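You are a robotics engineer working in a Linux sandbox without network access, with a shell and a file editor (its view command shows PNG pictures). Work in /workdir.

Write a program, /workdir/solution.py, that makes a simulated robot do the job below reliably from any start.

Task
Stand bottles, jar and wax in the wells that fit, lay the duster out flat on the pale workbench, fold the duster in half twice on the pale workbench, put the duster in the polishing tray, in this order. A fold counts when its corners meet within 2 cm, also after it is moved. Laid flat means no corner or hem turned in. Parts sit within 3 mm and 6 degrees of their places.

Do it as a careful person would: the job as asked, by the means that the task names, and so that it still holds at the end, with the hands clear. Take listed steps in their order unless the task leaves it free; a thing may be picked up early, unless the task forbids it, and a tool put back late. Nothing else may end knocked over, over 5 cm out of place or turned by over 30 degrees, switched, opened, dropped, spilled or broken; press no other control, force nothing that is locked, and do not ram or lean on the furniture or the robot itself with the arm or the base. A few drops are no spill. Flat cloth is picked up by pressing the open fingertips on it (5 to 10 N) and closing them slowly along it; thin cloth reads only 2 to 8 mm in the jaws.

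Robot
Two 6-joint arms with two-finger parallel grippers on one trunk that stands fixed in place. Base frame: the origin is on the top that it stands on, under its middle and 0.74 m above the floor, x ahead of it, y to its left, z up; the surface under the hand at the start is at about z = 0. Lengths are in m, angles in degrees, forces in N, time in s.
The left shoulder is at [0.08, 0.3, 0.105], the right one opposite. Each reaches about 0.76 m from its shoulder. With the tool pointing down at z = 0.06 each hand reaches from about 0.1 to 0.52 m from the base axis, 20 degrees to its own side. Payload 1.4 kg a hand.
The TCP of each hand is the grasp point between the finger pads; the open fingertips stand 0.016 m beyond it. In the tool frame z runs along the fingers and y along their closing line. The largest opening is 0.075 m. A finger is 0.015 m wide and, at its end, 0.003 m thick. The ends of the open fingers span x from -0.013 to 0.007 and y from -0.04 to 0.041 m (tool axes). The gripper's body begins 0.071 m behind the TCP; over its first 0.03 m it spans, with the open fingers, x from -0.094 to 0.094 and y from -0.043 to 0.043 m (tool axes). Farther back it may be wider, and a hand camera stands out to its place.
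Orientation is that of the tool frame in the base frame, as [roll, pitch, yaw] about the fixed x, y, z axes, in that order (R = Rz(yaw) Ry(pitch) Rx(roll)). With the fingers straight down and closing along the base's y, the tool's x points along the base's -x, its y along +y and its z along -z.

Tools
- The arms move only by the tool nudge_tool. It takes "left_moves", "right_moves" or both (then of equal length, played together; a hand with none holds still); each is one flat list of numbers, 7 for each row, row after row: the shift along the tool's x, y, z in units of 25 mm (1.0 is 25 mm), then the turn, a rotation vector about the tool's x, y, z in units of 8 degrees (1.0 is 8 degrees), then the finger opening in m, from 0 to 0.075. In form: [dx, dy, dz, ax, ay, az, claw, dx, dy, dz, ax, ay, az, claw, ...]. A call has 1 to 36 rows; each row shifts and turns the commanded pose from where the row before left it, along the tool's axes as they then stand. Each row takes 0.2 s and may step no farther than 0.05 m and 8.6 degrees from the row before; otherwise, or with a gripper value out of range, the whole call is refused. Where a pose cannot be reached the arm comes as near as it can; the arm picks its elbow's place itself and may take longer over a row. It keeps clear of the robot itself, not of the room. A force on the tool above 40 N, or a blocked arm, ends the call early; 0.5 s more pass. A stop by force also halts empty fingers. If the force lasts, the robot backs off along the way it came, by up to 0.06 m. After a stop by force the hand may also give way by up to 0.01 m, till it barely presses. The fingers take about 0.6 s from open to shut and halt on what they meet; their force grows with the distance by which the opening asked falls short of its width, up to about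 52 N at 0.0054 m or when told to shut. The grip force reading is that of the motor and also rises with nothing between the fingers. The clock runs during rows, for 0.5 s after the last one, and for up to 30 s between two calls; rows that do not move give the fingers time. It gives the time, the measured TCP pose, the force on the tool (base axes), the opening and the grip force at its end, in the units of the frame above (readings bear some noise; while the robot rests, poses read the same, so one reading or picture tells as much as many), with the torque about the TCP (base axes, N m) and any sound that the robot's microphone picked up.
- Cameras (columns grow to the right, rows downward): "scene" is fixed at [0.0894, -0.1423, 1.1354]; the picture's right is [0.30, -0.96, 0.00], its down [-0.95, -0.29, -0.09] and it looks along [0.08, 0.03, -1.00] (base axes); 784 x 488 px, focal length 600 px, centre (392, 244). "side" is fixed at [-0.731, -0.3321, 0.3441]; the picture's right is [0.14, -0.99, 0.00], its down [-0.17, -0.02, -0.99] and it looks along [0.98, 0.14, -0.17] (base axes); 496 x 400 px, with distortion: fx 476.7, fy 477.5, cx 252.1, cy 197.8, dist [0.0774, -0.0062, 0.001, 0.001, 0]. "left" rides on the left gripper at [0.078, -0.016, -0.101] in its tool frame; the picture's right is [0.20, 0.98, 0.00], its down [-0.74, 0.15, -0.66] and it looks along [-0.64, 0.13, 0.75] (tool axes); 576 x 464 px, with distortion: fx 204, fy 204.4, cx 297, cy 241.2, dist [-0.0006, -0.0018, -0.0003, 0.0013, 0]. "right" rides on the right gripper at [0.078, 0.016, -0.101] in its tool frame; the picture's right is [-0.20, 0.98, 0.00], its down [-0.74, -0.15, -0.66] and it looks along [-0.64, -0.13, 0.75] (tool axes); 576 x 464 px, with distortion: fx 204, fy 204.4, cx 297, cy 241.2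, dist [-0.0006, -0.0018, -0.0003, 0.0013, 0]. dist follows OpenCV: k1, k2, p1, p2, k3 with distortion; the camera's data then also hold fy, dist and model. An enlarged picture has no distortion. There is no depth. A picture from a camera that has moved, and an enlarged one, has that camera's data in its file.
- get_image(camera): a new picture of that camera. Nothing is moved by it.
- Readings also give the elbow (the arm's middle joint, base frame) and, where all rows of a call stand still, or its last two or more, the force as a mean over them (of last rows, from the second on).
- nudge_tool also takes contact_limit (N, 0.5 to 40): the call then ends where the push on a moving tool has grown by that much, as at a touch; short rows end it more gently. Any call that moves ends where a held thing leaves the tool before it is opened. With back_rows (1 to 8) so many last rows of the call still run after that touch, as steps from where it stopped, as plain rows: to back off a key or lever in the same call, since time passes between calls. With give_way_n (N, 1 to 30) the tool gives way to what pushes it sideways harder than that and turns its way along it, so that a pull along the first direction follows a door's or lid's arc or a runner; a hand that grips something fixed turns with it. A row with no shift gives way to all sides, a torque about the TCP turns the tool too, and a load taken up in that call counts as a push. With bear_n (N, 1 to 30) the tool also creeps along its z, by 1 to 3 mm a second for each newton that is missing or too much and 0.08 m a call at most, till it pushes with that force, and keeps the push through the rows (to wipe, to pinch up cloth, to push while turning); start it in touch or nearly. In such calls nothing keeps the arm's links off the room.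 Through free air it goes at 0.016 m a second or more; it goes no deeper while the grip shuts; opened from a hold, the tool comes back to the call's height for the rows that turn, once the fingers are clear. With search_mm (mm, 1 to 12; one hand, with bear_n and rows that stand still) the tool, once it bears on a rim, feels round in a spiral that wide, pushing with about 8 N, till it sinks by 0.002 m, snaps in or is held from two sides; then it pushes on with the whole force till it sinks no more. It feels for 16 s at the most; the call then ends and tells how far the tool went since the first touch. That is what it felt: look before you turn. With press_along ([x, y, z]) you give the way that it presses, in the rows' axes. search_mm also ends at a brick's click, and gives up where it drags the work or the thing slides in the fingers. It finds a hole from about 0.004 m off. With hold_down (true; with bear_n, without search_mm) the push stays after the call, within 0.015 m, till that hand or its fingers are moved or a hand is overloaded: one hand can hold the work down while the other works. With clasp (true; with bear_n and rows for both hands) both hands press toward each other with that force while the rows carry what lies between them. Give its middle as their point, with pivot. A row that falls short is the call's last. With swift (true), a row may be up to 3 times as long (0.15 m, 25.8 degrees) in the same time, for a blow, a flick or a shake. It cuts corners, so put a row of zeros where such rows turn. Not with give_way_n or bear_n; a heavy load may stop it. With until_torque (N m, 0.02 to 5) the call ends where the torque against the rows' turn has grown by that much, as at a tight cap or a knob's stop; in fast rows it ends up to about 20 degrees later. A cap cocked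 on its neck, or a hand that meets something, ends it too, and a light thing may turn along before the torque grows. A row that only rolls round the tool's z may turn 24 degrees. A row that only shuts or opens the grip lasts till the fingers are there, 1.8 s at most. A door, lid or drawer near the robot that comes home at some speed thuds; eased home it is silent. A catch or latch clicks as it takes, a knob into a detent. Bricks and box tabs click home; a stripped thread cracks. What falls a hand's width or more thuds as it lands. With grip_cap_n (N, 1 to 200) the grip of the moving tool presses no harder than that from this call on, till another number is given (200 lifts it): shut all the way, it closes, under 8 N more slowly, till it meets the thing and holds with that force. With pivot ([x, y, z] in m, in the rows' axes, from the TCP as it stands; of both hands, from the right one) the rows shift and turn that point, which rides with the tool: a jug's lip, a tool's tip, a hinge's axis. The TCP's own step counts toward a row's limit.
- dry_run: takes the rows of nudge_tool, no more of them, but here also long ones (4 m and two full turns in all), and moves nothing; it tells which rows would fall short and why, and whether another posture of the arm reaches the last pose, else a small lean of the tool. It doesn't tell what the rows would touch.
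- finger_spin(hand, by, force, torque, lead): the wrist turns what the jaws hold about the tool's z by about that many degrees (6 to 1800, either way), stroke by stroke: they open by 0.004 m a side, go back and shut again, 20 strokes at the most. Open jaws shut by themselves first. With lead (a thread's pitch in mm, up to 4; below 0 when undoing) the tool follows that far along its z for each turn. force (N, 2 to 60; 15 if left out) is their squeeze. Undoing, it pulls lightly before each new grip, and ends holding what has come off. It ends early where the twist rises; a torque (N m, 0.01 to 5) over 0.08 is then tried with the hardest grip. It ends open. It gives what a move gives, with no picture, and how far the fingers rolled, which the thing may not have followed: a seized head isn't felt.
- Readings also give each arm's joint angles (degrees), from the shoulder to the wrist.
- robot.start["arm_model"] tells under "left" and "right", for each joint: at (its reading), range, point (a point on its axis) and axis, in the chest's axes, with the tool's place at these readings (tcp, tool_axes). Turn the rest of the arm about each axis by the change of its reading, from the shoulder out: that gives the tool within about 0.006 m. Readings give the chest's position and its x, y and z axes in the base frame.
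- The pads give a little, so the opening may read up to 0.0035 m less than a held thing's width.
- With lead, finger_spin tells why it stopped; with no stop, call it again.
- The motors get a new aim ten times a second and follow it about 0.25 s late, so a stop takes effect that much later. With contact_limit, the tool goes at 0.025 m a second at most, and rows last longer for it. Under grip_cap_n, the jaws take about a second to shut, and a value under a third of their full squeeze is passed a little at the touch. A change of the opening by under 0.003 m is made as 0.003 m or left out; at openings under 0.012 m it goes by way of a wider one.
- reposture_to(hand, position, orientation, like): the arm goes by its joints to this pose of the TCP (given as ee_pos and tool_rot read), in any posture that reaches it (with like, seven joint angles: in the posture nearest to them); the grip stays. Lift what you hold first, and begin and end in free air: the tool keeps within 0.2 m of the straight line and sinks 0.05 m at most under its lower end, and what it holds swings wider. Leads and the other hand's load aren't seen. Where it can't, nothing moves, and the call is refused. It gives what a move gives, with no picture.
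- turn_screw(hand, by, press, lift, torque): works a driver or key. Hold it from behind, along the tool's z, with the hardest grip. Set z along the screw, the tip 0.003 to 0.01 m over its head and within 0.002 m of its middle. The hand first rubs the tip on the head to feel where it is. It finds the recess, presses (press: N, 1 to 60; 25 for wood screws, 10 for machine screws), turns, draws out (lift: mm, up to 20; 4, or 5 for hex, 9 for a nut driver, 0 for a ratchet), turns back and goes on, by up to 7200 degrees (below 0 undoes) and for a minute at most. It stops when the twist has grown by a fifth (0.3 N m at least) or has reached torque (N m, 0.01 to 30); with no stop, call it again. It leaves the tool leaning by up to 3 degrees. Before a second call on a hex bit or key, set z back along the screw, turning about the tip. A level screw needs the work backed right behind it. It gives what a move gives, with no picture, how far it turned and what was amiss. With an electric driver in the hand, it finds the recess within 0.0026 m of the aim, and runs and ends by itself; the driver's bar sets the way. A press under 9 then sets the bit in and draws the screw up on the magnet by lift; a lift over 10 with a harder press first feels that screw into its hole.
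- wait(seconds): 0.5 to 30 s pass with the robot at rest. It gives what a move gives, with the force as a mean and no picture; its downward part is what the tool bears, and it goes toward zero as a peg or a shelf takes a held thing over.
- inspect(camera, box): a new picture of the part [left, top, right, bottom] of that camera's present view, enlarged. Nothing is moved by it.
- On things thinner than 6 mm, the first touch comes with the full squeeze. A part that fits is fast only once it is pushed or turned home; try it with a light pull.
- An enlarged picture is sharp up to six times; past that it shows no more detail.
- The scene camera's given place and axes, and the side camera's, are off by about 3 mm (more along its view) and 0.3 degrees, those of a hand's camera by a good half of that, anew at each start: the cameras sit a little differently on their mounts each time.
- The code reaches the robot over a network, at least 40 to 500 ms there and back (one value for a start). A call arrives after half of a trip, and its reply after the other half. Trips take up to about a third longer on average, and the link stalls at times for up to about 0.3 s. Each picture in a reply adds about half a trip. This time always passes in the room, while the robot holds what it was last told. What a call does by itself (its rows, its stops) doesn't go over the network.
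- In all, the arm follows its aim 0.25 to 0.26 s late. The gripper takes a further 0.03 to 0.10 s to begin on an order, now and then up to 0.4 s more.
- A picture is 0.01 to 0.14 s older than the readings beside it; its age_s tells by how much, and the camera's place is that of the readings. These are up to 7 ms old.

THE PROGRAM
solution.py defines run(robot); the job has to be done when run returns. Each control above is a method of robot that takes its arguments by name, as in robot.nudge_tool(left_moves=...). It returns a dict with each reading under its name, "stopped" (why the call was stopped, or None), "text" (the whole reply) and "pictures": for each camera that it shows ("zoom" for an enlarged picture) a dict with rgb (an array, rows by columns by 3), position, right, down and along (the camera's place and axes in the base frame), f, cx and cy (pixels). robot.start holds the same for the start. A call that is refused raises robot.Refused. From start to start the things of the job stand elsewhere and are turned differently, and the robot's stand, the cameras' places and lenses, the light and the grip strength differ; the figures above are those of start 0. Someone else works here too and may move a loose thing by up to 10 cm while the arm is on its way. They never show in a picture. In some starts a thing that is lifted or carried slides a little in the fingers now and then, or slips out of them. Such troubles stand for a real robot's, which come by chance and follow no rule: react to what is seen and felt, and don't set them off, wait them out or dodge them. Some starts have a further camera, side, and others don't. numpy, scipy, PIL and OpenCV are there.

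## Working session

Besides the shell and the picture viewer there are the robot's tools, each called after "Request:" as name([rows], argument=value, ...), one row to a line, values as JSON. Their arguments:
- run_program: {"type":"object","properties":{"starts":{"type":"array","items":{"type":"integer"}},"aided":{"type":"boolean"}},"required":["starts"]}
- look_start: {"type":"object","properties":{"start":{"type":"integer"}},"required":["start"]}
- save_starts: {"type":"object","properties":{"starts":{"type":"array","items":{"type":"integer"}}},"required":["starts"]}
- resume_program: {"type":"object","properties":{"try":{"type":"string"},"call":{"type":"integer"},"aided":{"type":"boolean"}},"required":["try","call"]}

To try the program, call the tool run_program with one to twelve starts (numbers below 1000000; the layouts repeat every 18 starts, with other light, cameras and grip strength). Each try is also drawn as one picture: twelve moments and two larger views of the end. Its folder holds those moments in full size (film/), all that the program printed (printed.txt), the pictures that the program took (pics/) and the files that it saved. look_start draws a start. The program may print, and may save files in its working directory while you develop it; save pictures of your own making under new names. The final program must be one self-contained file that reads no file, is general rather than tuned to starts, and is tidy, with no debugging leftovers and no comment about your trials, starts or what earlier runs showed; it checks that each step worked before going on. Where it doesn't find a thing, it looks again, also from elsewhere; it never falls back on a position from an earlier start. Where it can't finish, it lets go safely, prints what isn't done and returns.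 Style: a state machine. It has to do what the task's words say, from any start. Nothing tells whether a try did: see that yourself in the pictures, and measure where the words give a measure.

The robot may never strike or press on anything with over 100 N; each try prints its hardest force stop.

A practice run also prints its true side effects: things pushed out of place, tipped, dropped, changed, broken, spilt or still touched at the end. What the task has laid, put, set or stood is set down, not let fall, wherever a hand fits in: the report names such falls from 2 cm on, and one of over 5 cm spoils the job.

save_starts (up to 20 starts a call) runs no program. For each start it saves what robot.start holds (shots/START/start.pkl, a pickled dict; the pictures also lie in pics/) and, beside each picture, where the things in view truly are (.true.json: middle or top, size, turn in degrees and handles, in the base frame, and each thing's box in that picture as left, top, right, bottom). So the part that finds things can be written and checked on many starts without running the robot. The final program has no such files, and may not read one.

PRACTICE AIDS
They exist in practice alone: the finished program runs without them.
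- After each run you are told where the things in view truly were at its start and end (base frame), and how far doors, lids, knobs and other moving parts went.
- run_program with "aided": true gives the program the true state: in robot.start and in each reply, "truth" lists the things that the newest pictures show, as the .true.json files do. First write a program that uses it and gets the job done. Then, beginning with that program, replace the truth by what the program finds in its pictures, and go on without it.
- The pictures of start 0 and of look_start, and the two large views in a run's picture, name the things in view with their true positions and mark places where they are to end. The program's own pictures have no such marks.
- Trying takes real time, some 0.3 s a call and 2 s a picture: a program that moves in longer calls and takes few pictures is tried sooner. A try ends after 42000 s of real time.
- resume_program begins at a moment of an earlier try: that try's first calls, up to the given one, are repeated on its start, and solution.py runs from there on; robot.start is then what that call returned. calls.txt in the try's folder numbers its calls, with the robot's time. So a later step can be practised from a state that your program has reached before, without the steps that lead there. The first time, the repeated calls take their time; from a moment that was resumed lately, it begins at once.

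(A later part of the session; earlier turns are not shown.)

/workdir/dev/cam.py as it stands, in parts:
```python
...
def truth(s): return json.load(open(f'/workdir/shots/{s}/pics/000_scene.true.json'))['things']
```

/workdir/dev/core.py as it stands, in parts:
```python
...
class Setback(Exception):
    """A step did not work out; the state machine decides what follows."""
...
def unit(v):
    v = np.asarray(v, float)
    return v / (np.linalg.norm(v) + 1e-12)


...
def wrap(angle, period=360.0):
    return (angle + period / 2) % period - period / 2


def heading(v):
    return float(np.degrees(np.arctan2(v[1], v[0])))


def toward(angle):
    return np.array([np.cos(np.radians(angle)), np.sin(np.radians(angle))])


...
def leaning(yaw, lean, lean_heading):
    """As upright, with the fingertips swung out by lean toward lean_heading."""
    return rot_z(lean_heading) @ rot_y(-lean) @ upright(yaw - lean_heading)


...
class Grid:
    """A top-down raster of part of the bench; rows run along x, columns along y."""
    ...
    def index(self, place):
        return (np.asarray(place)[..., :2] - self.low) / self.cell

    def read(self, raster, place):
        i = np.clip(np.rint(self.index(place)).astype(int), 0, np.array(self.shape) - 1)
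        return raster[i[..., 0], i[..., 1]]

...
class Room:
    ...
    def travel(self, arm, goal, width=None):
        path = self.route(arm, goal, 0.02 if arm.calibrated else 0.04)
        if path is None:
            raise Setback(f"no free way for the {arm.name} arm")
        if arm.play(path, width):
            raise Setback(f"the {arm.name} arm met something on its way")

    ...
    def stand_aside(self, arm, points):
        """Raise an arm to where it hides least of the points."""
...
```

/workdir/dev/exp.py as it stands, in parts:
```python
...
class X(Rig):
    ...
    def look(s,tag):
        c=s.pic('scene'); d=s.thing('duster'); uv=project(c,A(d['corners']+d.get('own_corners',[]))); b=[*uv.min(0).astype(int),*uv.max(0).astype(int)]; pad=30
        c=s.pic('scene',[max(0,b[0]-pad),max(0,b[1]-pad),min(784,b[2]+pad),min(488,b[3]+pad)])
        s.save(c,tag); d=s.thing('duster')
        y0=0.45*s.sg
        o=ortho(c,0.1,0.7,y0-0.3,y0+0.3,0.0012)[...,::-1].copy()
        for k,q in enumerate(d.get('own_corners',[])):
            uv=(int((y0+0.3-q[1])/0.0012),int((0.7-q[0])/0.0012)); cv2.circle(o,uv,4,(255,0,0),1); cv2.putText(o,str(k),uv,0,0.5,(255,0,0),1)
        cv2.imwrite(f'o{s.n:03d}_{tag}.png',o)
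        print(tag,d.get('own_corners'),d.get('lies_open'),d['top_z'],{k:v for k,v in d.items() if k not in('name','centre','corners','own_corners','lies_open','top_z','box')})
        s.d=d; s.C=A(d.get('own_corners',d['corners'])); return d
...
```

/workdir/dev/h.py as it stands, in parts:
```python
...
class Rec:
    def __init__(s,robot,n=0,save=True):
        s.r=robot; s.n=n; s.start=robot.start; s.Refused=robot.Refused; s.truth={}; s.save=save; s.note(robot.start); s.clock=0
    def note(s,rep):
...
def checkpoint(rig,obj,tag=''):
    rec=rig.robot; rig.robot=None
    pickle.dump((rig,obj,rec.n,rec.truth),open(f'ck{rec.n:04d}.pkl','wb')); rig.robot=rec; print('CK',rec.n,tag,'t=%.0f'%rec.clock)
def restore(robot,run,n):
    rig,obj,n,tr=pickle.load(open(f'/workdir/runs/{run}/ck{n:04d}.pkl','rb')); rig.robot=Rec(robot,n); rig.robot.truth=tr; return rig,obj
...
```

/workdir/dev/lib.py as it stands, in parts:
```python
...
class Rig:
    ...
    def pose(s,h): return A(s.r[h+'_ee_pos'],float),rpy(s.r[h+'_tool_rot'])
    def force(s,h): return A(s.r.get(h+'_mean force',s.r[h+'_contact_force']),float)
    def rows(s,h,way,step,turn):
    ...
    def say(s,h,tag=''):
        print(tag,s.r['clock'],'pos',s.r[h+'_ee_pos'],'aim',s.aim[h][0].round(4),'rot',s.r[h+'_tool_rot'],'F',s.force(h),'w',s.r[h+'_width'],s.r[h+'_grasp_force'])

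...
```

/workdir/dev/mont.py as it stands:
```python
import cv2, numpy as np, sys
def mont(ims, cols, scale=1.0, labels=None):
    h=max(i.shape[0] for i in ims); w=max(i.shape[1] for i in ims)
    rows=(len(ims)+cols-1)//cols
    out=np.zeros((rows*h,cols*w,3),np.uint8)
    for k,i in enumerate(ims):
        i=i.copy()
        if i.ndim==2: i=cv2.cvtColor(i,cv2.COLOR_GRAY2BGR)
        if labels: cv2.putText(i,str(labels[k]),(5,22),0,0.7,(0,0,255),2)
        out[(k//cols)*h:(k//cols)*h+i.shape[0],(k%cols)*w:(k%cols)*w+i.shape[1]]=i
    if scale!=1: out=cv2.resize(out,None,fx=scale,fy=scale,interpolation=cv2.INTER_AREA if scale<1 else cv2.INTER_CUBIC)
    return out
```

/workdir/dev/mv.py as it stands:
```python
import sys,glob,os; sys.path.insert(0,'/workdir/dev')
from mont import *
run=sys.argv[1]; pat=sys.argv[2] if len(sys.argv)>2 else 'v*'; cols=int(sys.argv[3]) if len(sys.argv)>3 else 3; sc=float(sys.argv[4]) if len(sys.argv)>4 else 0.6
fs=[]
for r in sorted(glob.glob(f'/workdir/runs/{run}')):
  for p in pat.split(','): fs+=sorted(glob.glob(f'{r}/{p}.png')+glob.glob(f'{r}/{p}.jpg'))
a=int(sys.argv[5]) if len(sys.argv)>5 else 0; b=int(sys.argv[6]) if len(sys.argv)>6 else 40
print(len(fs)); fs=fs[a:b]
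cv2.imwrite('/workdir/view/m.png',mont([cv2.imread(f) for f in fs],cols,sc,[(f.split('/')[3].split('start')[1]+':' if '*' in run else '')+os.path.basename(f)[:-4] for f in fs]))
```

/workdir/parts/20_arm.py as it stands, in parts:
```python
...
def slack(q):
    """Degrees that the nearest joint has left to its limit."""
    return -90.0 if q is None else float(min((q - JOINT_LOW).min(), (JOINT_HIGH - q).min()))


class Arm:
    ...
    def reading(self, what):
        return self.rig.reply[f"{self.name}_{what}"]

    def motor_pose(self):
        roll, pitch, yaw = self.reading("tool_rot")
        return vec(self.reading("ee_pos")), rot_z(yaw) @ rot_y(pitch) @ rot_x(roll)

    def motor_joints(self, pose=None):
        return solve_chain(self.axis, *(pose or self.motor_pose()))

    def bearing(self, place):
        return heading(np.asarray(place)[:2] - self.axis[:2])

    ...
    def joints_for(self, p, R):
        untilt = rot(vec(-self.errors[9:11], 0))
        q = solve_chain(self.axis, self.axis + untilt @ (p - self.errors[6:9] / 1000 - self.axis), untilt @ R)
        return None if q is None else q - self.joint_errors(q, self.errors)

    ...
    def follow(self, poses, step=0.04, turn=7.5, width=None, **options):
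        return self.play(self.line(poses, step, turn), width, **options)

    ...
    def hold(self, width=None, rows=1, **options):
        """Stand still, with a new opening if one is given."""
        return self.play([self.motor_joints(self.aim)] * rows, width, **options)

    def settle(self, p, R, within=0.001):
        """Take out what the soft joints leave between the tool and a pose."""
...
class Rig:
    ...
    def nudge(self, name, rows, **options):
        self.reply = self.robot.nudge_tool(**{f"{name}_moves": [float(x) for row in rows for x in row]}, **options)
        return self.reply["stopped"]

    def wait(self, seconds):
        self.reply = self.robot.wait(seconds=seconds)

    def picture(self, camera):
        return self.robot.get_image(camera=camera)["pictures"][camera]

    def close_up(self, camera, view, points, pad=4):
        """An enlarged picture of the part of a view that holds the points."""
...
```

```bash
cd /workdir; cat > dev/ex.py <<'E'
from h import *; from core import *
class X:
    def __init__(s,robot,run,n):
        s.rig,s.room=restore(robot,run,n); s.rec=s.rig.robot; s.a=s.rig.arms[0 if s.room.open_side>0 else 1]; s.sg=s.a.side
        s.area=np.array([[x,y*s.sg,0] for x in np.linspace(.12,.55,7) for y in np.linspace(.2,.7,8)]); s.yaw=0
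    def ck(s,tag=''): checkpoint(s.rig,s.room,tag)
    @property
    def C(s): return np.array(s.rec.truth['duster']['own_corners'])
    def say(s,tag):
        a=s.a; print(f'  {tag}: tip',a.tip(),'F',a.rig.reply.get(a.name+'_mean force',a.reading('contact_force')),'w',a.reading('width'),'g',a.reading('grasp_force'),a.rig.reply['stopped'] and a.rig.reply['stopped'][:50])
    def look(s,tag,aside=True):
        if aside: s.room.stand_aside(s.a,s.area)
        c=s.rig.close_up('scene',s.rig.scene,np.array([[x,y*s.sg,0] for x in(.08,.58) for y in(.2,.7)]))
        d=s.rec.truth['duster']; g=Grid([0.05,0.45*s.sg-0.3],[0.65,0.45*s.sg+0.3],0.0012)
        o=g.picture(c)[0][::-1,::-1,::-1].copy()
        for k,q in enumerate(d.get('own_corners',[])):
            i=g.index(q); uv=(int(g.shape[1]-1-i[1]),int(g.shape[0]-1-i[0])); cv2.circle(o,uv,4,(255,0,0),1); cv2.putText(o,str(k),uv,0,0.5,(255,0,0),1)
        cv2.imwrite(f'o{s.rec.n:04d}_{tag}.png',o)
        print(tag,d.get('own_corners'),d.get('lies_open'),d['top_z'],{k:v for k,v in d.items() if k not in('name','centre','corners','own_corners','lies_open','top_z','box')})
    def pose(s,tip,yaw,lean0=0):
        a=s.a; b=a.bearing(tip)
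        for lean in np.arange(lean0,100,2.5):
            R=leaning(yaw,lean,b); p=np.array(tip)-R@FINGERTIP
            if slack(a.joints_for(p,R))>4: return p,R
        raise Setback(f'unreachable {tip} {yaw}')
    def pinch(s,xy,close=None,w=0.04,f=7,shots=False,z0=0.08,mode='one',lean=0,cap=None):
        a=s.a; b=a.bearing(xy); yaw=b if close is None else b+wrap(close-90-b,180); s.yaw=yaw
        for l in np.arange(0,46,3):
            R=leaning(yaw,abs(lean)+l,yaw+(180 if lean<0 else 0)); 
            if all(slack(a.joints_for(vec(xy[:2],z)-R@FINGERTIP,R))>3 for z in(0,z0)): break
        else: raise Setback('no pinch pose')
        p=vec(xy[:2],z0)-R@FINGERTIP; s.room.travel(a,a.joints_for(p,R),w); a.settle(p,R)
        st=a.follow([(p-vec(0,0,z0+0.012),R)],step=0.005,contact_limit=4); s.say('touch')
        if shots: s.rig.picture(a.name)
        along=[float(x) for x in R.T@-UP]
        a.hold(rows=3,bear_n=f,press_along=along); s.say('press')
        if mode=='one': a.hold(0.0,rows=6,bear_n=f,press_along=along)
        elif mode=='cap': a.hold(0.0,rows=10,bear_n=f,press_along=along,grip_cap_n=cap or 7); s.say('cap'); a.hold(0.0,rows=3,grip_cap_n=200)
        elif mode=='steps':
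            q=a.motor_joints(a.aim); ws=list(np.arange(w-0.004,0.012,-0.004))+[0]*4
            s.rig.nudge(a.name,[[0]*6+[x] for x in ws],bear_n=f,press_along=along); a.width=0; a.aim=a.motor_pose()
        s.say('shut')
        if shots: s.rig.picture(a.name)
    def carry(s,pts,step=0.025,**k):
        way=[]
        for p in pts:
            if len(p)>3: s.yaw=p[3]
            way.append(s.pose(p[:3],s.yaw))
        st=s.a.follow(way,step=step,turn=6,**k)
        if st: print('STOP',st[:80])
    def drop(s,w=0.03,up=0.06):
        s.a.hold(w,rows=2); s.carry([s.a.tip()+up*UP],step=0.03)
def line(a,b,n): return [np.array(a)+(np.array(b)-np.array(a))*k/n for k in range(1,n+1)]
E
cat > solution.py <<'E'
import sys; sys.path.insert(0,'/workdir/dev')
from ex import *
def run(robot):
    x=X(robot,'011_start9',32); x.look('a',False); C=x.C
    c=C[0]; d=unit(np.array([0.28,0.53,0])-c*[1,1,0])
    x.pinch(c+0.02*d,heading(d)+90,w=0.04,shots=True)
    t=x.a.tip(); x.carry([t+0.1*UP]); x.say('up'); x.rig.picture('left')
    x.carry(line([t[0],t[1],0.1],[0.42,0.5,0.45,40][:3],4)); x.rig.wait(1); x.rig.picture('side'); x.look('hang',False); x.ck('hang')
E
```

```text
(no output)
```

Request:
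resume_program(try="011_start9", call=32, aided=true)

```text
start 9: the program crashed; ended at 49 s after 1 calls; force stops 0; side effects: none; picture: runs/012_start9/film.png
truly, at the start (base frame, m): polishing tray middle [0.243, -0.012, 0.014], turned 29.0 degrees; shellac bottle middle [0.284, 0.028, 0.054], turned 29.0 degrees; oil bottle middle [0.244, -0.119, 0.046], turned 29.0 degrees; pumice jar middle [0.323, -0.065, 0.034], turned 29.0 degrees; wax stick middle [0.201, -0.029, 0.044], turned 29.0 degrees; duster middle [0.294, 0.571, 0.017], its own corners [[0.241, 0.458, 0.001], [0.215, 0.587, 0.001], [0.411, 0.645, 0.001], [0.406, 0.59, 0.001]], 27% lying open; pale workbench top [0.16, 0.345, 0.0], turned -90.0 degrees; polishing tray top [0.26, -0.043, 0.006], turned 29.0 degrees
truly, at the end (base frame, m): polishing tray middle [0.243, -0.012, 0.014], turned 29.0 degrees; shellac bottle middle [0.284, 0.028, 0.054], turned 29.0 degrees; oil bottle middle [0.244, -0.119, 0.046], turned 29.0 degrees; pumice jar middle [0.323, -0.065, 0.034], turned 29.0 degrees; wax stick middle [0.201, -0.029, 0.044], turned 29.0 degrees; duster middle [0.294, 0.571, 0.017], its own corners [[0.241, 0.458, 0.001], [0.215, 0.587, 0.001], [0.411, 0.645, 0.001], [0.406, 0.59, 0.001]], 27% lying open; pale workbench top [0.16, 0.345, 0.0], turned -90.0 degrees; polishing tray top [0.26, -0.043, 0.006], turned 29.0 degrees
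Traceback (most recent call last):
  File "solution.py", line 4, in run
    x=X(robot,'011_start9',32); x.look('a',False); C=x.C
                                ~~~~~~^^^^^^^^^^^
  File "/workdir/dev/ex.py", line 13, in look
    c=s.rig.close_up('scene',s.rig.scene,np.array([[x,y*s.sg,0] for x in(.08,.58) for y in(.2,.7)]))
  File "/workdir/dev/core.py", line 388, in close_up
    return self.robot.inspect(camera=camera, box=[int(v) for v in (*low, *high)])["pictures"]["zoom"]
           ~~~~~~~~~~~~~~~~~~^^^^^^^^^^^^^^^^^^^^^^^^^^^^^^^^^^^^^^^^^^^^^^^^^^^^
  File "/workdir/dev/h.py", line 19, in call
    json.dump({**{a:(b.tolist() if hasattr(b,'tolist') else b) for a,b in c.items() if a!='rgb'},'truth':rep.get('truth'),'r':getattr(s,'readings',None)},open(f+'.json','w'))
    ~~~~~~~~~^^^^^^^^^^^^^^^^^^^^^^^^^^^^^^^^^^^^^^^^^^^^^^^^^^^^^^^^^^^^^^^^^^^^^^^^^^^^^^^^^^^^^^^^^^^^^^^^^^^^^^^^^^^^^^^^^^^^^^^^^^^^^^^^^^^^^^^^^^^^^^^^^^^^^^^^^^^^^^^^^
TypeError: Object of type function is not JSON serializable
```

```bash
cd /workdir; sed -i 's/s.note(robot.start); s.clock=0/s.clock=0; s.readings=None; s.note(robot.start)/' dev/h.py
```

```text
(no output)
```

Request:
resume_program(try="011_start9", call=32, aided=true)

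```text
start 9: the program ran to its end; ended at 75 s after 14 calls; force stops 0; side effects: none; picture: runs/013_start9/film.png
truly, at the start (base frame, m): polishing tray middle [0.243, -0.012, 0.014], turned 29.0 degrees; shellac bottle middle [0.284, 0.028, 0.054], turned 29.0 degrees; oil bottle middle [0.244, -0.119, 0.046], turned 29.0 degrees; pumice jar middle [0.323, -0.065, 0.034], turned 29.0 degrees; wax stick middle [0.201, -0.029, 0.044], turned 29.0 degrees; duster middle [0.294, 0.571, 0.017], its own corners [[0.241, 0.458, 0.001], [0.215, 0.587, 0.001], [0.411, 0.645, 0.001], [0.406, 0.59, 0.001]], 27% lying open; pale workbench top [0.16, 0.345, 0.0], turned -90.0 degrees; polishing tray top [0.26, -0.043, 0.006], turned 29.0 degrees
truly, at the end (base frame, m): polishing tray middle [0.243, -0.012, 0.014], turned 29.0 degrees; shellac bottle middle [0.284, 0.028, 0.054], turned 29.0 degrees; oil bottle middle [0.244, -0.119, 0.046], turned 29.0 degrees; pumice jar middle [0.323, -0.065, 0.034], turned 29.0 degrees; wax stick middle [0.201, -0.029, 0.044], turned 29.0 degrees; duster middle [0.295, 0.57, 0.016], its own corners [[0.244, 0.454, 0.001], [0.215, 0.587, 0.001], [0.411, 0.645, 0.001], [0.405, 0.589, 0.001]], 28% lying open; pale workbench top [0.16, 0.345, 0.0], turned -90.0 degrees; polishing tray top [0.26, -0.043, 0.006], turned 29.0 degrees
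a [[0.241, 0.458, 0.001], [0.215, 0.587, 0.001], [0.411, 0.645, 0.001], [0.406, 0.59, 0.001]] 0.27 0.065 {}
  touch: tip [0.248 0.474 0.002] F [-2.0, -0.9, 1.0] w 0.04 g 0.1 stopped in row 18 (left hand): the force on the to
  press: tip [0.248 0.474 0.   ] F [-0.36, -0.86, 8.15] w 0.04 g 0.1 None
  shut: tip [0.246 0.473 0.001] F [-0.65, 1.0, 8.6] w 0.0013 g 2.9 None
STOP stopped in row 4 (left hand): the held thing left the tool; the commanded pose i
  up: tip [0.247 0.474 0.072] F [0.3, -0.5, -1.8] w 0.0006 g 0.0 stopped in row 4 (left hand): the held thing left 
hang [[0.244, 0.454, 0.001], [0.215, 0.587, 0.001], [0.411, 0.645, 0.001], [0.405, 0.589, 0.001]] 0.28 0.063 {}
CK 46 hang t=75
```

```bash
cd /workdir; python3 dev/mv.py 013_start9 'o*,v*left,v*side' 3 0.8
```

```text
6
```

View /workdir/view/m.png

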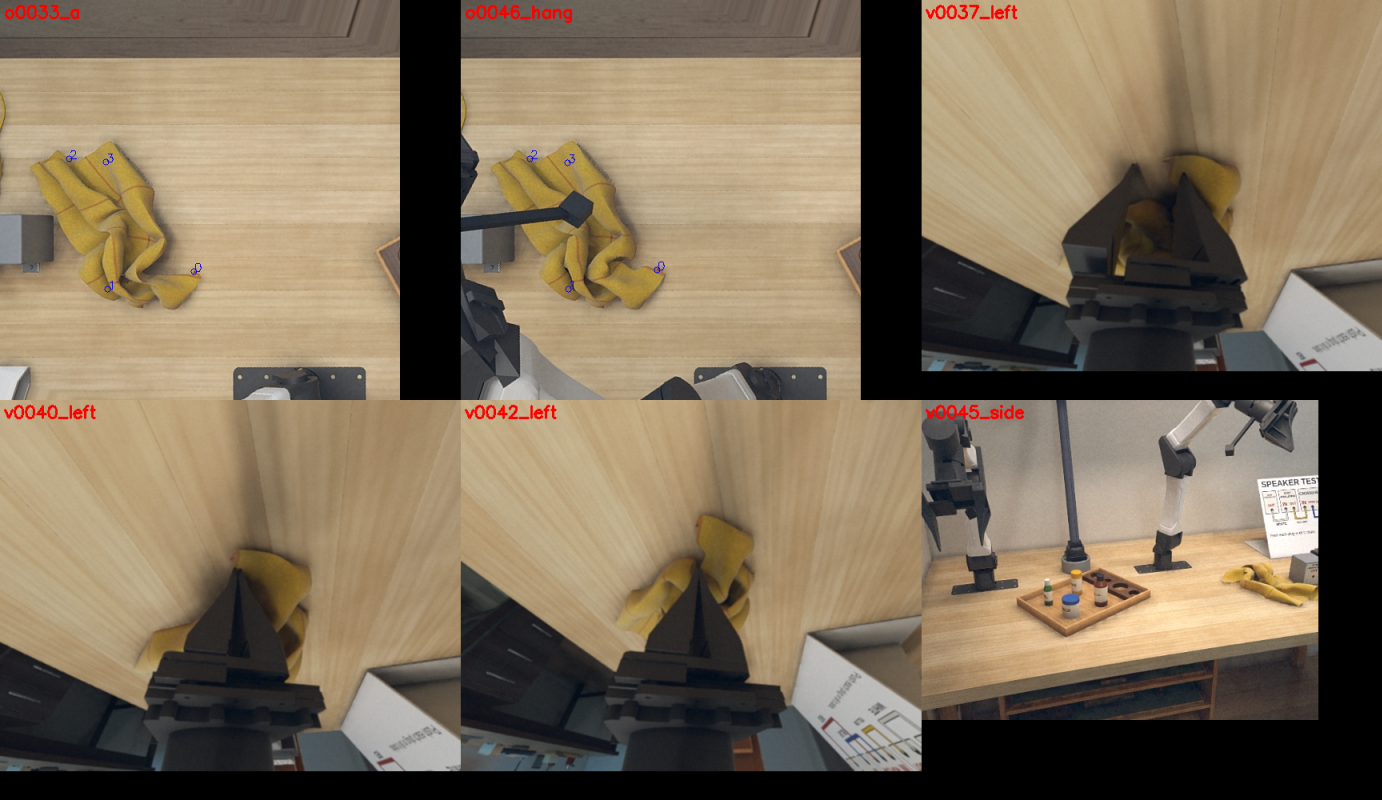

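```bash
cd /workdir; cat > solution.py <<'E'
import sys; sys.path.insert(0,'/workdir/dev')
from ex import *
def run(robot):
    x=X(robot,'011_start9',32); a=x.a
    a.hold(0.0,rows=1); x.say('air 1row'); print(x.rig.reply['text'][:600]); x.rig.wait(1); x.say('wait')
    a.hold(0.04,rows=1); a.hold(0.0,rows=6); x.say('air 6row'); x.rig.wait(1); x.say('wait')
    C=x.C
    x.pinch([0.35,0.59],45,w=0.04,shots=True); print(x.rig.reply['text'][:900]); x.rig.wait(1); x.say('wait')
    a.hold(0.0,rows=2); x.say('again')
    t=x.a.tip(); x.carry([t+0.1*UP]); x.say('up'); x.rig.picture('left')
    x.carry(line([t[0],t[1],0.1],[0.42,0.5,0.45,40][:3],4)); x.rig.wait(1); x.rig.picture('side'); x.look('hang',False); x.ck('hang')
E
```

```text
(no output)
```

Request:
resume_program(try="011_start9", call=32, aided=true)

```text
start 9: the program ran to its end; ended at 87 s after 21 calls; force stops 0; side effects: pk cloth is still touched; picture: runs/014_start9/film.png
truly, at the start (base frame, m): polishing tray middle [0.243, -0.012, 0.014], turned 29.0 degrees; shellac bottle middle [0.284, 0.028, 0.054], turned 29.0 degrees; oil bottle middle [0.244, -0.119, 0.046], turned 29.0 degrees; pumice jar middle [0.323, -0.065, 0.034], turned 29.0 degrees; wax stick middle [0.201, -0.029, 0.044], turned 29.0 degrees; duster middle [0.294, 0.571, 0.017], its own corners [[0.241, 0.458, 0.001], [0.215, 0.587, 0.001], [0.411, 0.645, 0.001], [0.406, 0.59, 0.001]], 27% lying open; pale workbench top [0.16, 0.345, 0.0], turned -90.0 degrees; polishing tray top [0.26, -0.043, 0.006], turned 29.0 degrees
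truly, at the end (base frame, m): polishing tray middle [0.243, -0.012, 0.014], turned 29.0 degrees; shellac bottle middle [0.284, 0.028, 0.054], turned 29.0 degrees; oil bottle middle [0.244, -0.119, 0.046], turned 29.0 degrees; pumice jar middle [0.323, -0.065, 0.034], turned 29.0 degrees; wax stick middle [0.201, -0.029, 0.044], turned 29.0 degrees; duster middle [0.419, 0.51, 0.308], its own corners [[0.465, 0.465, 0.174], [0.38, 0.486, 0.128], [0.423, 0.525, 0.23], [0.476, 0.51, 0.358]], 13% lying open; pale workbench top [0.16, 0.345, 0.0], turned -90.0 degrees; polishing tray top [0.26, -0.043, 0.006], turned 29.0 degrees
  air 1row: tip [0.099 0.076 0.455] F [0.37, 0.45, -0.56] w 0.0 g 35.0 None
clock: 50.0
left_ee_pos: [0.0967, 0.0935, 0.4633]
left_tool_rot: [179.7, 80.0, 99.6]
left_contact_force: [0.8, -0.2, -2.6]
left_mean force: [0.37, 0.45, -0.56]
left_wrist_torque: [-0.03, -0.03, -0.05]
left_width: 0.0
left_grasp_force: 35.0
left_joint angles: [79.7, -34.7, 0.0, 74.5, 60.2, 89.7, -0.1]
left_elbow: [0.0371, 0.4281, 0.322]
right_ee_pos: [0.5058, -0.2993, 0.3094]
right_tool_rot: [-180.0, 44.7, 179.9]
right_contact_force: [0.0, -0.1, 0.9]
right_mean force: [0.04, -0.02, 0.3]
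right_wrist_torque: [0.02, -0.02, 0.03]
right_width: 0.0749
right_grasp_force: 0.1
right_joint angles: [0.1, 
  wait: tip [0.099 0.076 0.455] F [1.2, 0.29, -2.11] w 0.0 g 35.0 None
  air 6row: tip [0.099 0.076 0.455] F [0.14, -0.05, -1.75] w 0.0 g 39.6 None
  wait: tip [0.099 0.076 0.455] F [0.39, 0.32, -1.9] w 0.0 g 39.1 None
  touch: tip [0.349 0.591 0.004] F [-2.3, -2.9, 1.0] w 0.04 g 0.0 stopped in row 18 (left hand): the force on the to
  press: tip [0.349 0.591 0.002] F [0.96, -0.89, 8.04] w 0.04 g 0.0 None
  shut: tip [0.352 0.596 0.002] F [-0.65, -2.18, 8.06] w 0.0022 g 8.7 None
clock: 75.9
left_ee_pos: [0.3489, 0.5979, 0.0201]
left_tool_rot: [178.0, -1.6, 132.5]
left_contact_force: [-0.5, -2.7, 9.2]
left_mean force: [-0.65, -2.18, 8.06]
left_wrist_torque: [-0.03, -0.04, 0.02]
left_width: 0.0022
left_grasp_force: 8.7
left_joint angles: [-39.1, 32.9, 0.0, 86.4, 58.7, 91.7, -86.7]
left_elbow: [0.1869, 0.4029, 0.327]
right_ee_pos: [0.5056, -0.2989, 0.3084]
right_tool_rot: [-180.0, 44.5, 179.9]
right_contact_force: [2.4, -0.2, 1.7]
right_mean force: [2.48, 0.0, 2.14]
right_wrist_torque: [0.02, 0.02, 0.05]
right_width: 0.0749
right_grasp_force: 0.0
right_joint angles: [0.2, 20.4, 0.0, 44.6, 70.6, 90.2, 0.2]
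right_elbow: [0.172, -0.3001, 0.3521]
left joints allow a turn about the tool's z of: [30.0, -210.0]
chest position: [-0.0001, -0.0001, 0.105]
chest axes: [[1.0, 0.0, 0.0001], [0.0, 1.0, 0.0002], [-0.0001, -0.0002, 1.0]]
  wait: tip [0.352 0.596 0.002] F [-0.84, -1.94, 8.33] w 0.0022 g 8.6 None
  again: tip [0.352 0.596 0.002] F [-0.74, -2.0, 8.35] w 0.0022 g 8.4 None
  up: tip [0.351 0.593 0.095] F [-1.4, -2.3, -2.3] w 0.0019 g 7.9 None
hang [[0.464, 0.462, 0.174], [0.381, 0.486, 0.128], [0.421, 0.524, 0.23], [0.476, 0.509, 0.358]] 0.13 0.45 {}
CK 53 hang t=86
```

```bash
cd /workdir; grep -h "shut" runs/00[2456]_start0/printed.txt | cut -c1-200 | head -12; python3 dev/mv.py 014_start9 'o*,v*left,v*side' 3 0.8
```

```text
shut 17.6 pos [0.3218, -0.5025, 0.0179] aim [ 0.3218 -0.5025  0.0179] rot [-179.8, -0.2, 142.9] F [-0.21  0.15  6.93] w 0.0014 51.6
 shut 55.8 pos [0.3326, -0.4193, 0.0189] aim [ 0.3326 -0.4193  0.0189] rot [179.0, -0.6, 91.1] F [ 0.26 -0.76  7.01] w 0.0 40.0
 shut 93.0 pos [0.3237, -0.4232, 0.0176] aim [ 0.3237 -0.4232  0.0176] rot [-179.1, -0.5, -177.6] F [ 0.31 -0.8   7.67] w 0.0011 0.5
 shut 127.3 pos [0.32, -0.4096, 0.0189] aim [ 0.32   -0.4096  0.0189] rot [178.9, -0.7, 90.6] F [ 0.35 -0.8   7.54] w 0.0 40.3
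 shut 166.6 pos [0.3086, -0.4109, 0.0176] aim [ 0.3086 -0.4109  0.0176] rot [-179.2, -0.7, -178.9] F [-0.08 -0.51  7.26] w 0.0017 1.0
5
```

View /workdir/view/m.png

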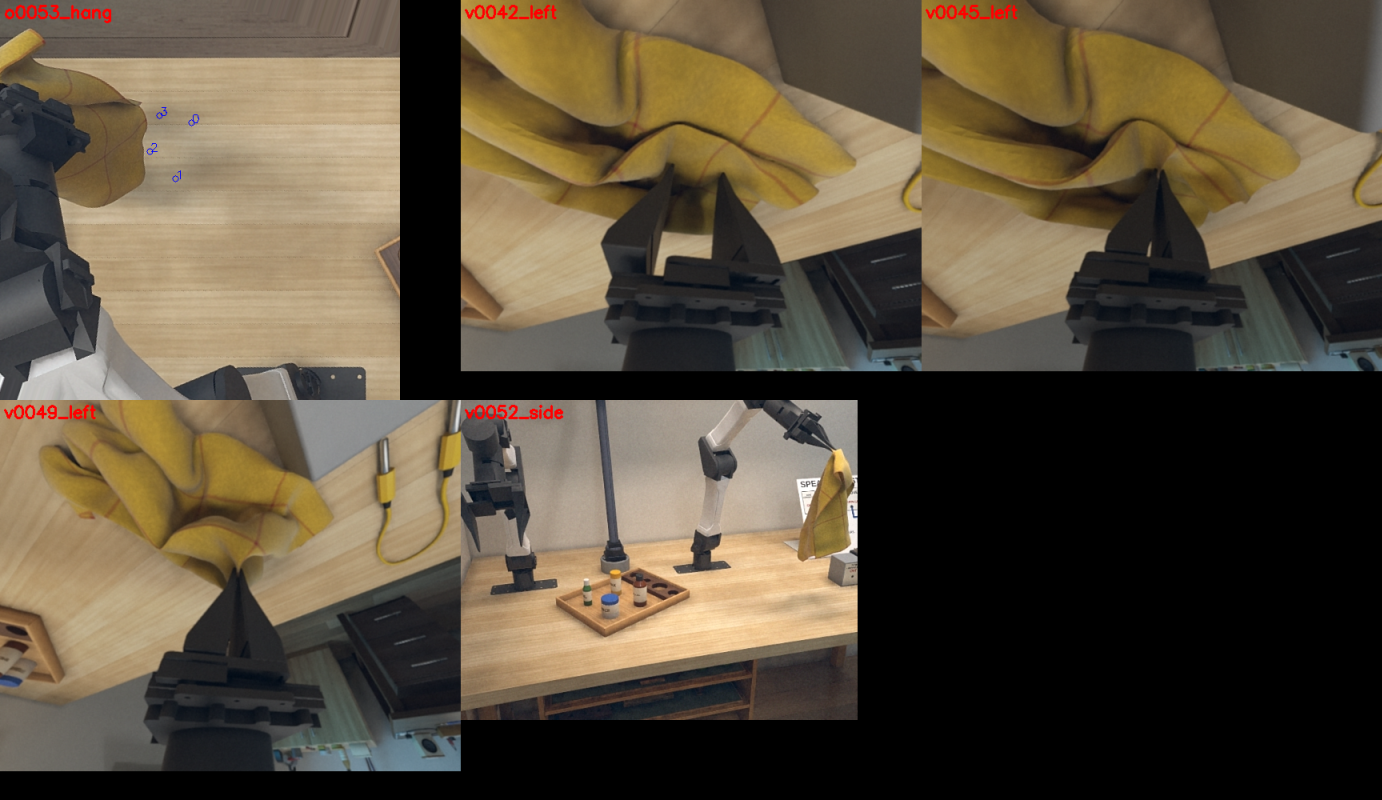

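```bash
cd /workdir; cat > solution.py <<'E'
import sys; sys.path.insert(0,'/workdir/dev')
from ex import *
def run(robot):
    x=X(robot,'014_start9',53); a=x.a; x.yaw=-47
    x.carry(line([0.42,0.5,0.45],[0.46,0.56,0.40],2)+line([0.46,0.56,0.40],[0.46,0.55,0.30],2)+line([0.46,0.55,0.30],[0.3,0.42,0.06],6)+line([0.3,0.42,0.06],[0.2,0.33,0.015],3))
    x.drop(); x.look('laid'); x.ck('laid')
E
```

```text
(no output)
```

Request:
resume_program(try="014_start9", call=53, aided=true)

```text
start 9: the program ran to its end; ended at 102 s after 5 calls; force stops 0; side effects: none; picture: runs/015_start9/film.png
truly, at the start (base frame, m): polishing tray middle [0.243, -0.012, 0.014], turned 29.0 degrees; shellac bottle middle [0.284, 0.028, 0.054], turned 29.0 degrees; oil bottle middle [0.244, -0.119, 0.046], turned 29.0 degrees; pumice jar middle [0.323, -0.065, 0.034], turned 29.0 degrees; wax stick middle [0.201, -0.029, 0.044], turned 29.0 degrees; duster middle [0.294, 0.571, 0.017], its own corners [[0.241, 0.458, 0.001], [0.215, 0.587, 0.001], [0.411, 0.645, 0.001], [0.406, 0.59, 0.001]], 27% lying open; pale workbench top [0.16, 0.345, 0.0], turned -90.0 degrees; polishing tray top [0.26, -0.043, 0.006], turned 29.0 degrees
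truly, at the end (base frame, m): polishing tray middle [0.243, -0.012, 0.014], turned 29.0 degrees; shellac bottle middle [0.284, 0.028, 0.054], turned 29.0 degrees; oil bottle middle [0.244, -0.119, 0.046], turned 29.0 degrees; pumice jar middle [0.323, -0.065, 0.034], turned 29.0 degrees; wax stick middle [0.201, -0.029, 0.044], turned 29.0 degrees; duster middle [0.271, 0.41, 0.014], its own corners [[0.411, 0.46, 0.001], [0.314, 0.482, 0.002], [0.292, 0.495, 0.011], [0.294, 0.344, 0.009]], 27% lying open; pale workbench top [0.16, 0.345, 0.0], turned -90.0 degrees; polishing tray top [0.26, -0.043, 0.006], turned 29.0 degrees; wiring chart middle [0.001, 0.915, 0.133], turned 90.0 degrees; yellow plug middle [0.385, 0.753, 0.007], turned 90.0 degrees
laid [[0.411, 0.46, 0.001], [0.314, 0.482, 0.002], [0.292, 0.495, 0.011], [0.294, 0.344, 0.009]] 0.27 0.044 {}
CK 58 laid t=102
```

```bash
cd /workdir; python3 dev/mv.py 015_start9 'o*,v*z' 2 1
```

```text
2
```

View /workdir/view/m.png

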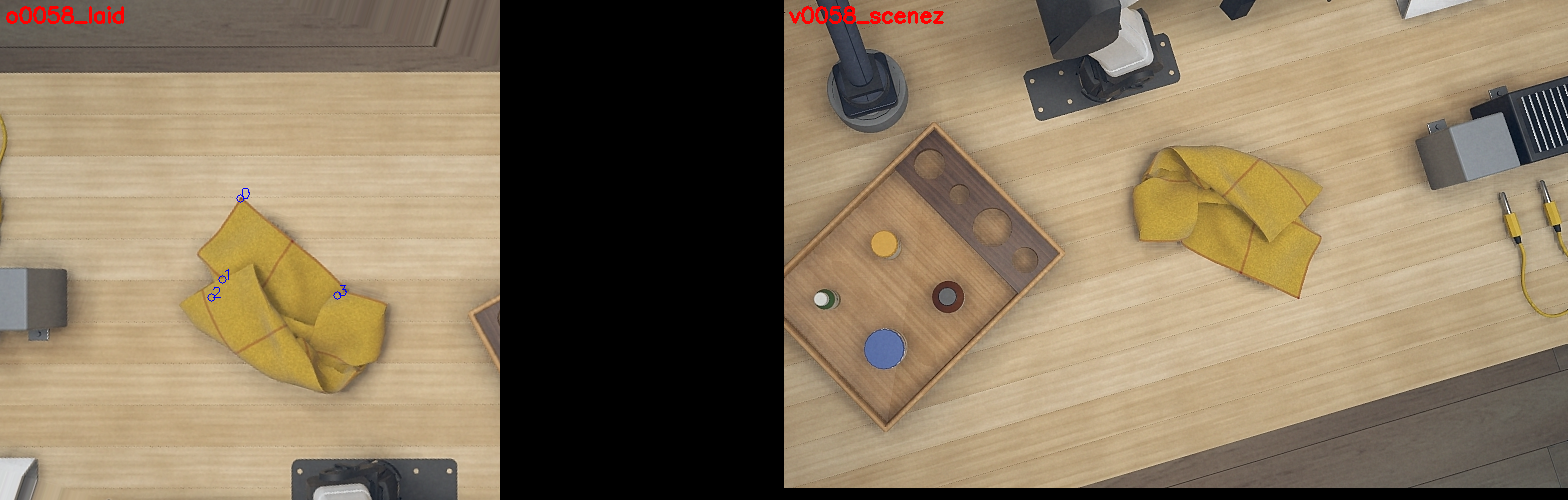

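```bash
cd /workdir; cat > solution.py <<'E'
import sys; sys.path.insert(0,'/workdir/dev')
from ex import *
def run(robot):
    x=X(robot,'015_start9',58); a=x.a; say=x.say
    x.say=lambda t: say(t) if t in('shut','up','cap') else None
    for inset,cl,w,f,mode in [(.035,90,.04,7,'one'),(.035,90,.04,10,'one'),(.045,0,.05,7,'one'),(.035,90,.04,7,'steps'),(.035,90,.04,7,'cap'),(.03,90,.025,7,'one')]:
        c=x.C[0]; print(inset,cl,w,f,mode,c)
        x.pinch(c[:2]+inset*toward(183),183+cl,w=w,f=f,mode=mode)
        t=a.tip(); x.carry([t+0.04*UP],step=0.01); x.say('up'); x.rig.close_up('left',x.rig.robot.r.get_image(camera='left')['pictures']['left'],a.motor_pose()[0]+np.array([[.05,.05,-.05],[-.05,-.05,.0],[.05,-.05,-.05],[-.05,.05,0]])); x.rec.n+=1
        print('   corner',x.C[0])
        x.carry([t+0.004*UP],step=0.01); x.drop(w,0.08); x.rig.picture('left')
    x.look('end')
E
```

```text
(no output)
```

Request:
resume_program(try="015_start9", call=58, aided=true)

```text
start 9: the program ran to its end; ended at 238 s after 81 calls; force stops 0; side effects: none; picture: runs/016_start9/film.png
truly, at the start (base frame, m): polishing tray middle [0.243, -0.012, 0.014], turned 29.0 degrees; shellac bottle middle [0.284, 0.028, 0.054], turned 29.0 degrees; oil bottle middle [0.244, -0.119, 0.046], turned 29.0 degrees; pumice jar middle [0.323, -0.065, 0.034], turned 29.0 degrees; wax stick middle [0.201, -0.029, 0.044], turned 29.0 degrees; duster middle [0.294, 0.571, 0.017], its own corners [[0.241, 0.458, 0.001], [0.215, 0.587, 0.001], [0.411, 0.645, 0.001], [0.406, 0.59, 0.001]], 27% lying open; pale workbench top [0.16, 0.345, 0.0], turned -90.0 degrees; polishing tray top [0.26, -0.043, 0.006], turned 29.0 degrees
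truly, at the end (base frame, m): polishing tray middle [0.243, -0.012, 0.014], turned 29.0 degrees; shellac bottle middle [0.284, 0.028, 0.054], turned 29.0 degrees; oil bottle middle [0.244, -0.119, 0.046], turned 29.0 degrees; pumice jar middle [0.323, -0.065, 0.034], turned 29.0 degrees; wax stick middle [0.201, -0.029, 0.044], turned 29.0 degrees; duster middle [0.279, 0.41, 0.013], its own corners [[0.421, 0.461, 0.007], [0.311, 0.469, 0.001], [0.304, 0.488, 0.007], [0.308, 0.348, 0.01]], 27% lying open; pale workbench top [0.16, 0.345, 0.0], turned -90.0 degrees; polishing tray top [0.26, -0.043, 0.006], turned 29.0 degrees; yellow plug middle [0.385, 0.753, 0.007], turned 90.0 degrees; yellow plug middle [0.385, 0.807, 0.007], turned 90.0 degrees; wiring chart middle [0.001, 0.915, 0.133], turned 90.0 degrees; red plug middle [0.385, 0.861, 0.007], turned 90.0 degrees; red plug middle [0.385, 0.915, 0.007], turned 90.0 degrees; yellow lead middle [0.476, 0.78, 0.003]; red lead middle [0.476, 0.888, 0.003]
0.035 90 0.04 7 one [0.411 0.46  0.001]
  shut: tip [0.375 0.458 0.001] F [2.18, 0.43, 8.94] w 0.0019 g 50.7 None
  up: tip [0.377 0.459 0.036] F [-0.6, -0.9, -2.2] w 0.0019 g 51.0 None
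   corner [0.412 0.459 0.044]
0.035 90 0.04 10 one [0.415 0.456 0.004]
  shut: tip [0.377 0.451 0.   ] F [1.49, 0.07, 11.45] w 0.0029 g 8.2 None
  up: tip [0.38  0.452 0.034] F [-1.6, -0.6, -0.7] w 0.0026 g 6.0 None
   corner [0.41  0.452 0.06 ]
0.045 0 0.05 7 one [0.418 0.458 0.005]
  shut: tip [0.365 0.45  0.002] F [-2.9, -0.34, 8.4] w 0.0003 g 1.3 None
  up: tip [0.373 0.453 0.036] F [0.5, 0.5, -1.5] w 0.0 g 0.0 None
   corner [0.435 0.453 0.005]
0.035 90 0.04 7 steps [0.418 0.454 0.005]
  shut: tip [0.379 0.451 0.   ] F [1.67, 0.59, 8.65] w 0.0019 g 50.4 None
  up: tip [0.381 0.453 0.037] F [-2.6, -1.5, -1.6] w 0.0019 g 51.0 None
   corner [0.407 0.45  0.064]
0.035 90 0.04 7 cap [0.416 0.455 0.018]
  cap: tip [0.379 0.452 0.001] F [3.19, 0.87, 8.76] w 0.0022 g 27.8 None
  shut: tip [0.379 0.452 0.001] F [2.61, 0.69, 7.31] w 0.0022 g 27.5 None
  up: tip [0.381 0.453 0.036] F [-1.1, 0.0, -2.4] w 0.0022 g 27.0 None
   corner [0.421 0.453 0.057]
0.03 90 0.025 7 one [0.423 0.46  0.012]
  shut: tip [0.391 0.458 0.   ] F [0.06, -0.38, 8.19] w 0.0022 g 10.4 None
  up: tip [0.392 0.459 0.034] F [0.2, -0.7, -1.9] w 0.0022 g 10.7 None
   corner [0.423 0.458 0.044]
end [[0.421, 0.461, 0.007], [0.311, 0.469, 0.001], [0.304, 0.488, 0.007], [0.308, 0.348, 0.01]] 0.27 0.043 {}
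```

```bash
cd /workdir; python3 dev/mv.py 016_start9 'v*leftz,o*' 4 0.5
```

```text
7
```

View /workdir/view/m.png

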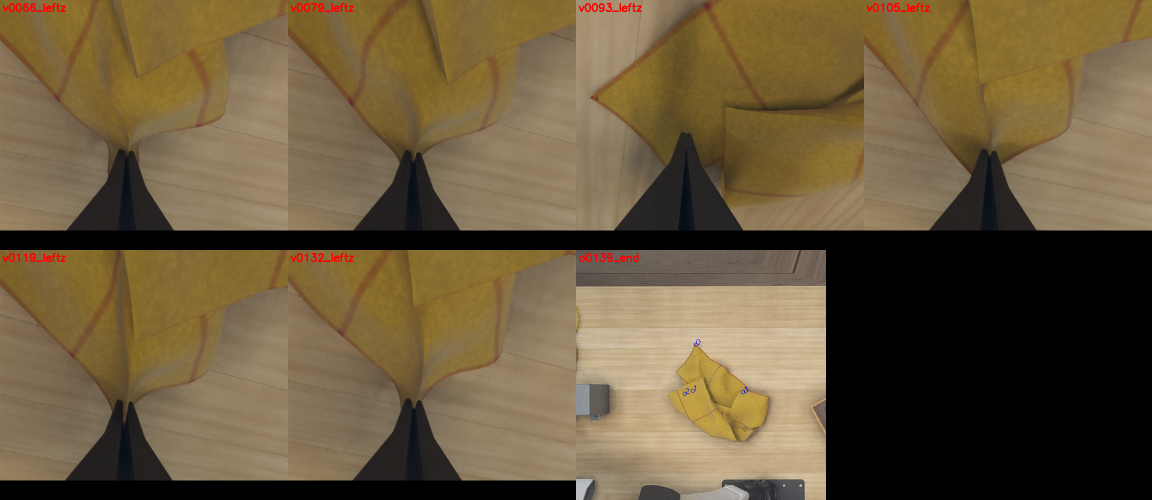

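```bash
cd /workdir
cat > solution.py <<'E'
import sys; sys.path.insert(0,'/workdir/dev')
from ex import *
def run(robot):
    x=X(robot,'015_start9',58); a=x.a; c=x.C[0]
    x.pinch(c[:2]+0.03*toward(183),273,w=0.035)
    t=a.tip(); x.carry(line(t,[0.3,0.42,0.15],3)+line([0.3,0.42,0.15],[0.33,0.42,0.5],5)); x.rig.wait(1)
    v=x.rig.picture('side'); x.rig.close_up('side',v,np.array([[0.33,0.6,0.55],[0.33,0.2,0]])); x.ck('hang')
    b=x.rig.arms[1]; print(x.C)
    for p,yaw,lean in (([0.42,0.05,0.3],75,55),([0.25,0.1,0.33],75,55)):
        q=b.joints_for(np.array(p),leaning(yaw,lean,yaw)); x.room.travel(b,q); x.rig.picture('right')
    x.room.stand_aside(b,x.area)
    x.carry(line([0.33,0.42,0.5],[0.47,0.56,0.42],3)+line([0.47,0.56,0.42],[0.45,0.54,0.34],2)+line([0.45,0.54,0.34],[0.3,0.40,0.1],6)+line([0.3,0.40,0.1],[0.19,0.30,0.03],3))
    x.rig.picture('side'); x.drop(); x.look('laid'); x.ck('laid')
E
```

```text
(no output)
```

Request:
resume_program(try="015_start9", call=58, aided=true)

```text
start 9: the program ran to its end; ended at 140 s after 22 calls; force stops 0; side effects: none; picture: runs/017_start9/film.png
truly, at the start (base frame, m): polishing tray middle [0.243, -0.012, 0.014], turned 29.0 degrees; shellac bottle middle [0.284, 0.028, 0.054], turned 29.0 degrees; oil bottle middle [0.244, -0.119, 0.046], turned 29.0 degrees; pumice jar middle [0.323, -0.065, 0.034], turned 29.0 degrees; wax stick middle [0.201, -0.029, 0.044], turned 29.0 degrees; duster middle [0.294, 0.571, 0.017], its own corners [[0.241, 0.458, 0.001], [0.215, 0.587, 0.001], [0.411, 0.645, 0.001], [0.406, 0.59, 0.001]], 27% lying open; pale workbench top [0.16, 0.345, 0.0], turned -90.0 degrees; polishing tray top [0.26, -0.043, 0.006], turned 29.0 degrees
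truly, at the end (base frame, m): polishing tray middle [0.243, -0.012, 0.014], turned 29.0 degrees; shellac bottle middle [0.284, 0.028, 0.054], turned 29.0 degrees; oil bottle middle [0.244, -0.119, 0.046], turned 29.0 degrees; pumice jar middle [0.323, -0.065, 0.034], turned 29.0 degrees; wax stick middle [0.201, -0.029, 0.044], turned 29.0 degrees; duster middle [0.271, 0.41, 0.014], its own corners [[0.411, 0.46, 0.001], [0.314, 0.482, 0.002], [0.292, 0.495, 0.011], [0.294, 0.344, 0.009]], 27% lying open; pale workbench top [0.16, 0.345, 0.0], turned -90.0 degrees; polishing tray top [0.26, -0.043, 0.006], turned 29.0 degrees; wiring chart middle [0.001, 0.915, 0.133], turned 90.0 degrees; yellow plug middle [0.385, 0.753, 0.007], turned 90.0 degrees
  touch: tip [0.382 0.458 0.078] F [0.2, -0.5, -2.1] w 0.0349 g 0.0 stopped in row 2 (left hand): the force on the too
  press: tip [0.382 0.459 0.071] F [0.97, 0.77, 0.85] w 0.0349 g 0.0 None
  shut: tip [0.382 0.459 0.056] F [1.92, 0.92, 1.32] w 0.0 g 38.8 None
CK 68 hang t=118
[[0.411 0.46  0.001]
 [0.314 0.482 0.002]
 [0.292 0.495 0.011]
 [0.294 0.344 0.009]]
laid [[0.411, 0.46, 0.001], [0.314, 0.482, 0.002], [0.292, 0.495, 0.011], [0.294, 0.344, 0.009]] 0.27 0.044 {}
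CK 80 laid t=140
```

```bash
cd /workdir; python3 dev/mv.py 017_start9 'v*sidez,v*right,v*side,o*' 3 0.7
```

```text
6
```

View /workdir/view/m.png

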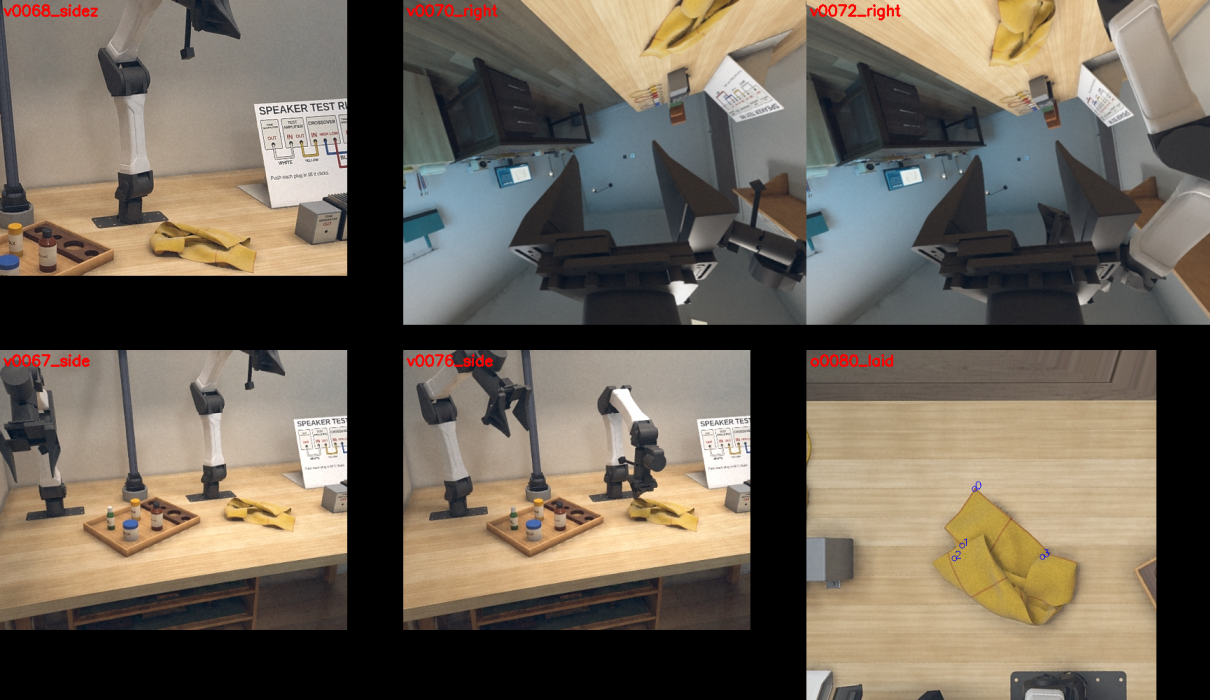

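```bash
cd /workdir; python3 - <<'E'
p='dev/ex.py'; s=open(p).read()
s=s.replace("st=a.follow([(p-vec(0,0,z0+0.012),R)],step=0.005,contact_limit=4); s.say('touch')","a.follow([(p-vec(0,0,z0-0.025),R)],step=0.02); a.settle(p-vec(0,0,z0-0.025),R); a.follow([(p-vec(0,0,z0-0.008),R)],step=0.008)")
s=s.replace("a.hold(rows=3,bear_n=f,press_along=along); s.say('press')","a.hold(rows=5,bear_n=f,press_along=along)")
open(p,'w').write(s)
p='solution.py'; s=open(p).read()
s=s.replace("np.array([[0.33,0.6,0.55],[0.33,0.2,0]])","np.array([[0.33,0.6,0.55],[0.33,0.2,0]])").replace("(([0.42,0.05,0.3],75,55),([0.25,0.1,0.33],75,55))","(([0.42,0.08,0.25],85,50),)")
open(p,'w').write(s)
E
```

```text
(no output)
```

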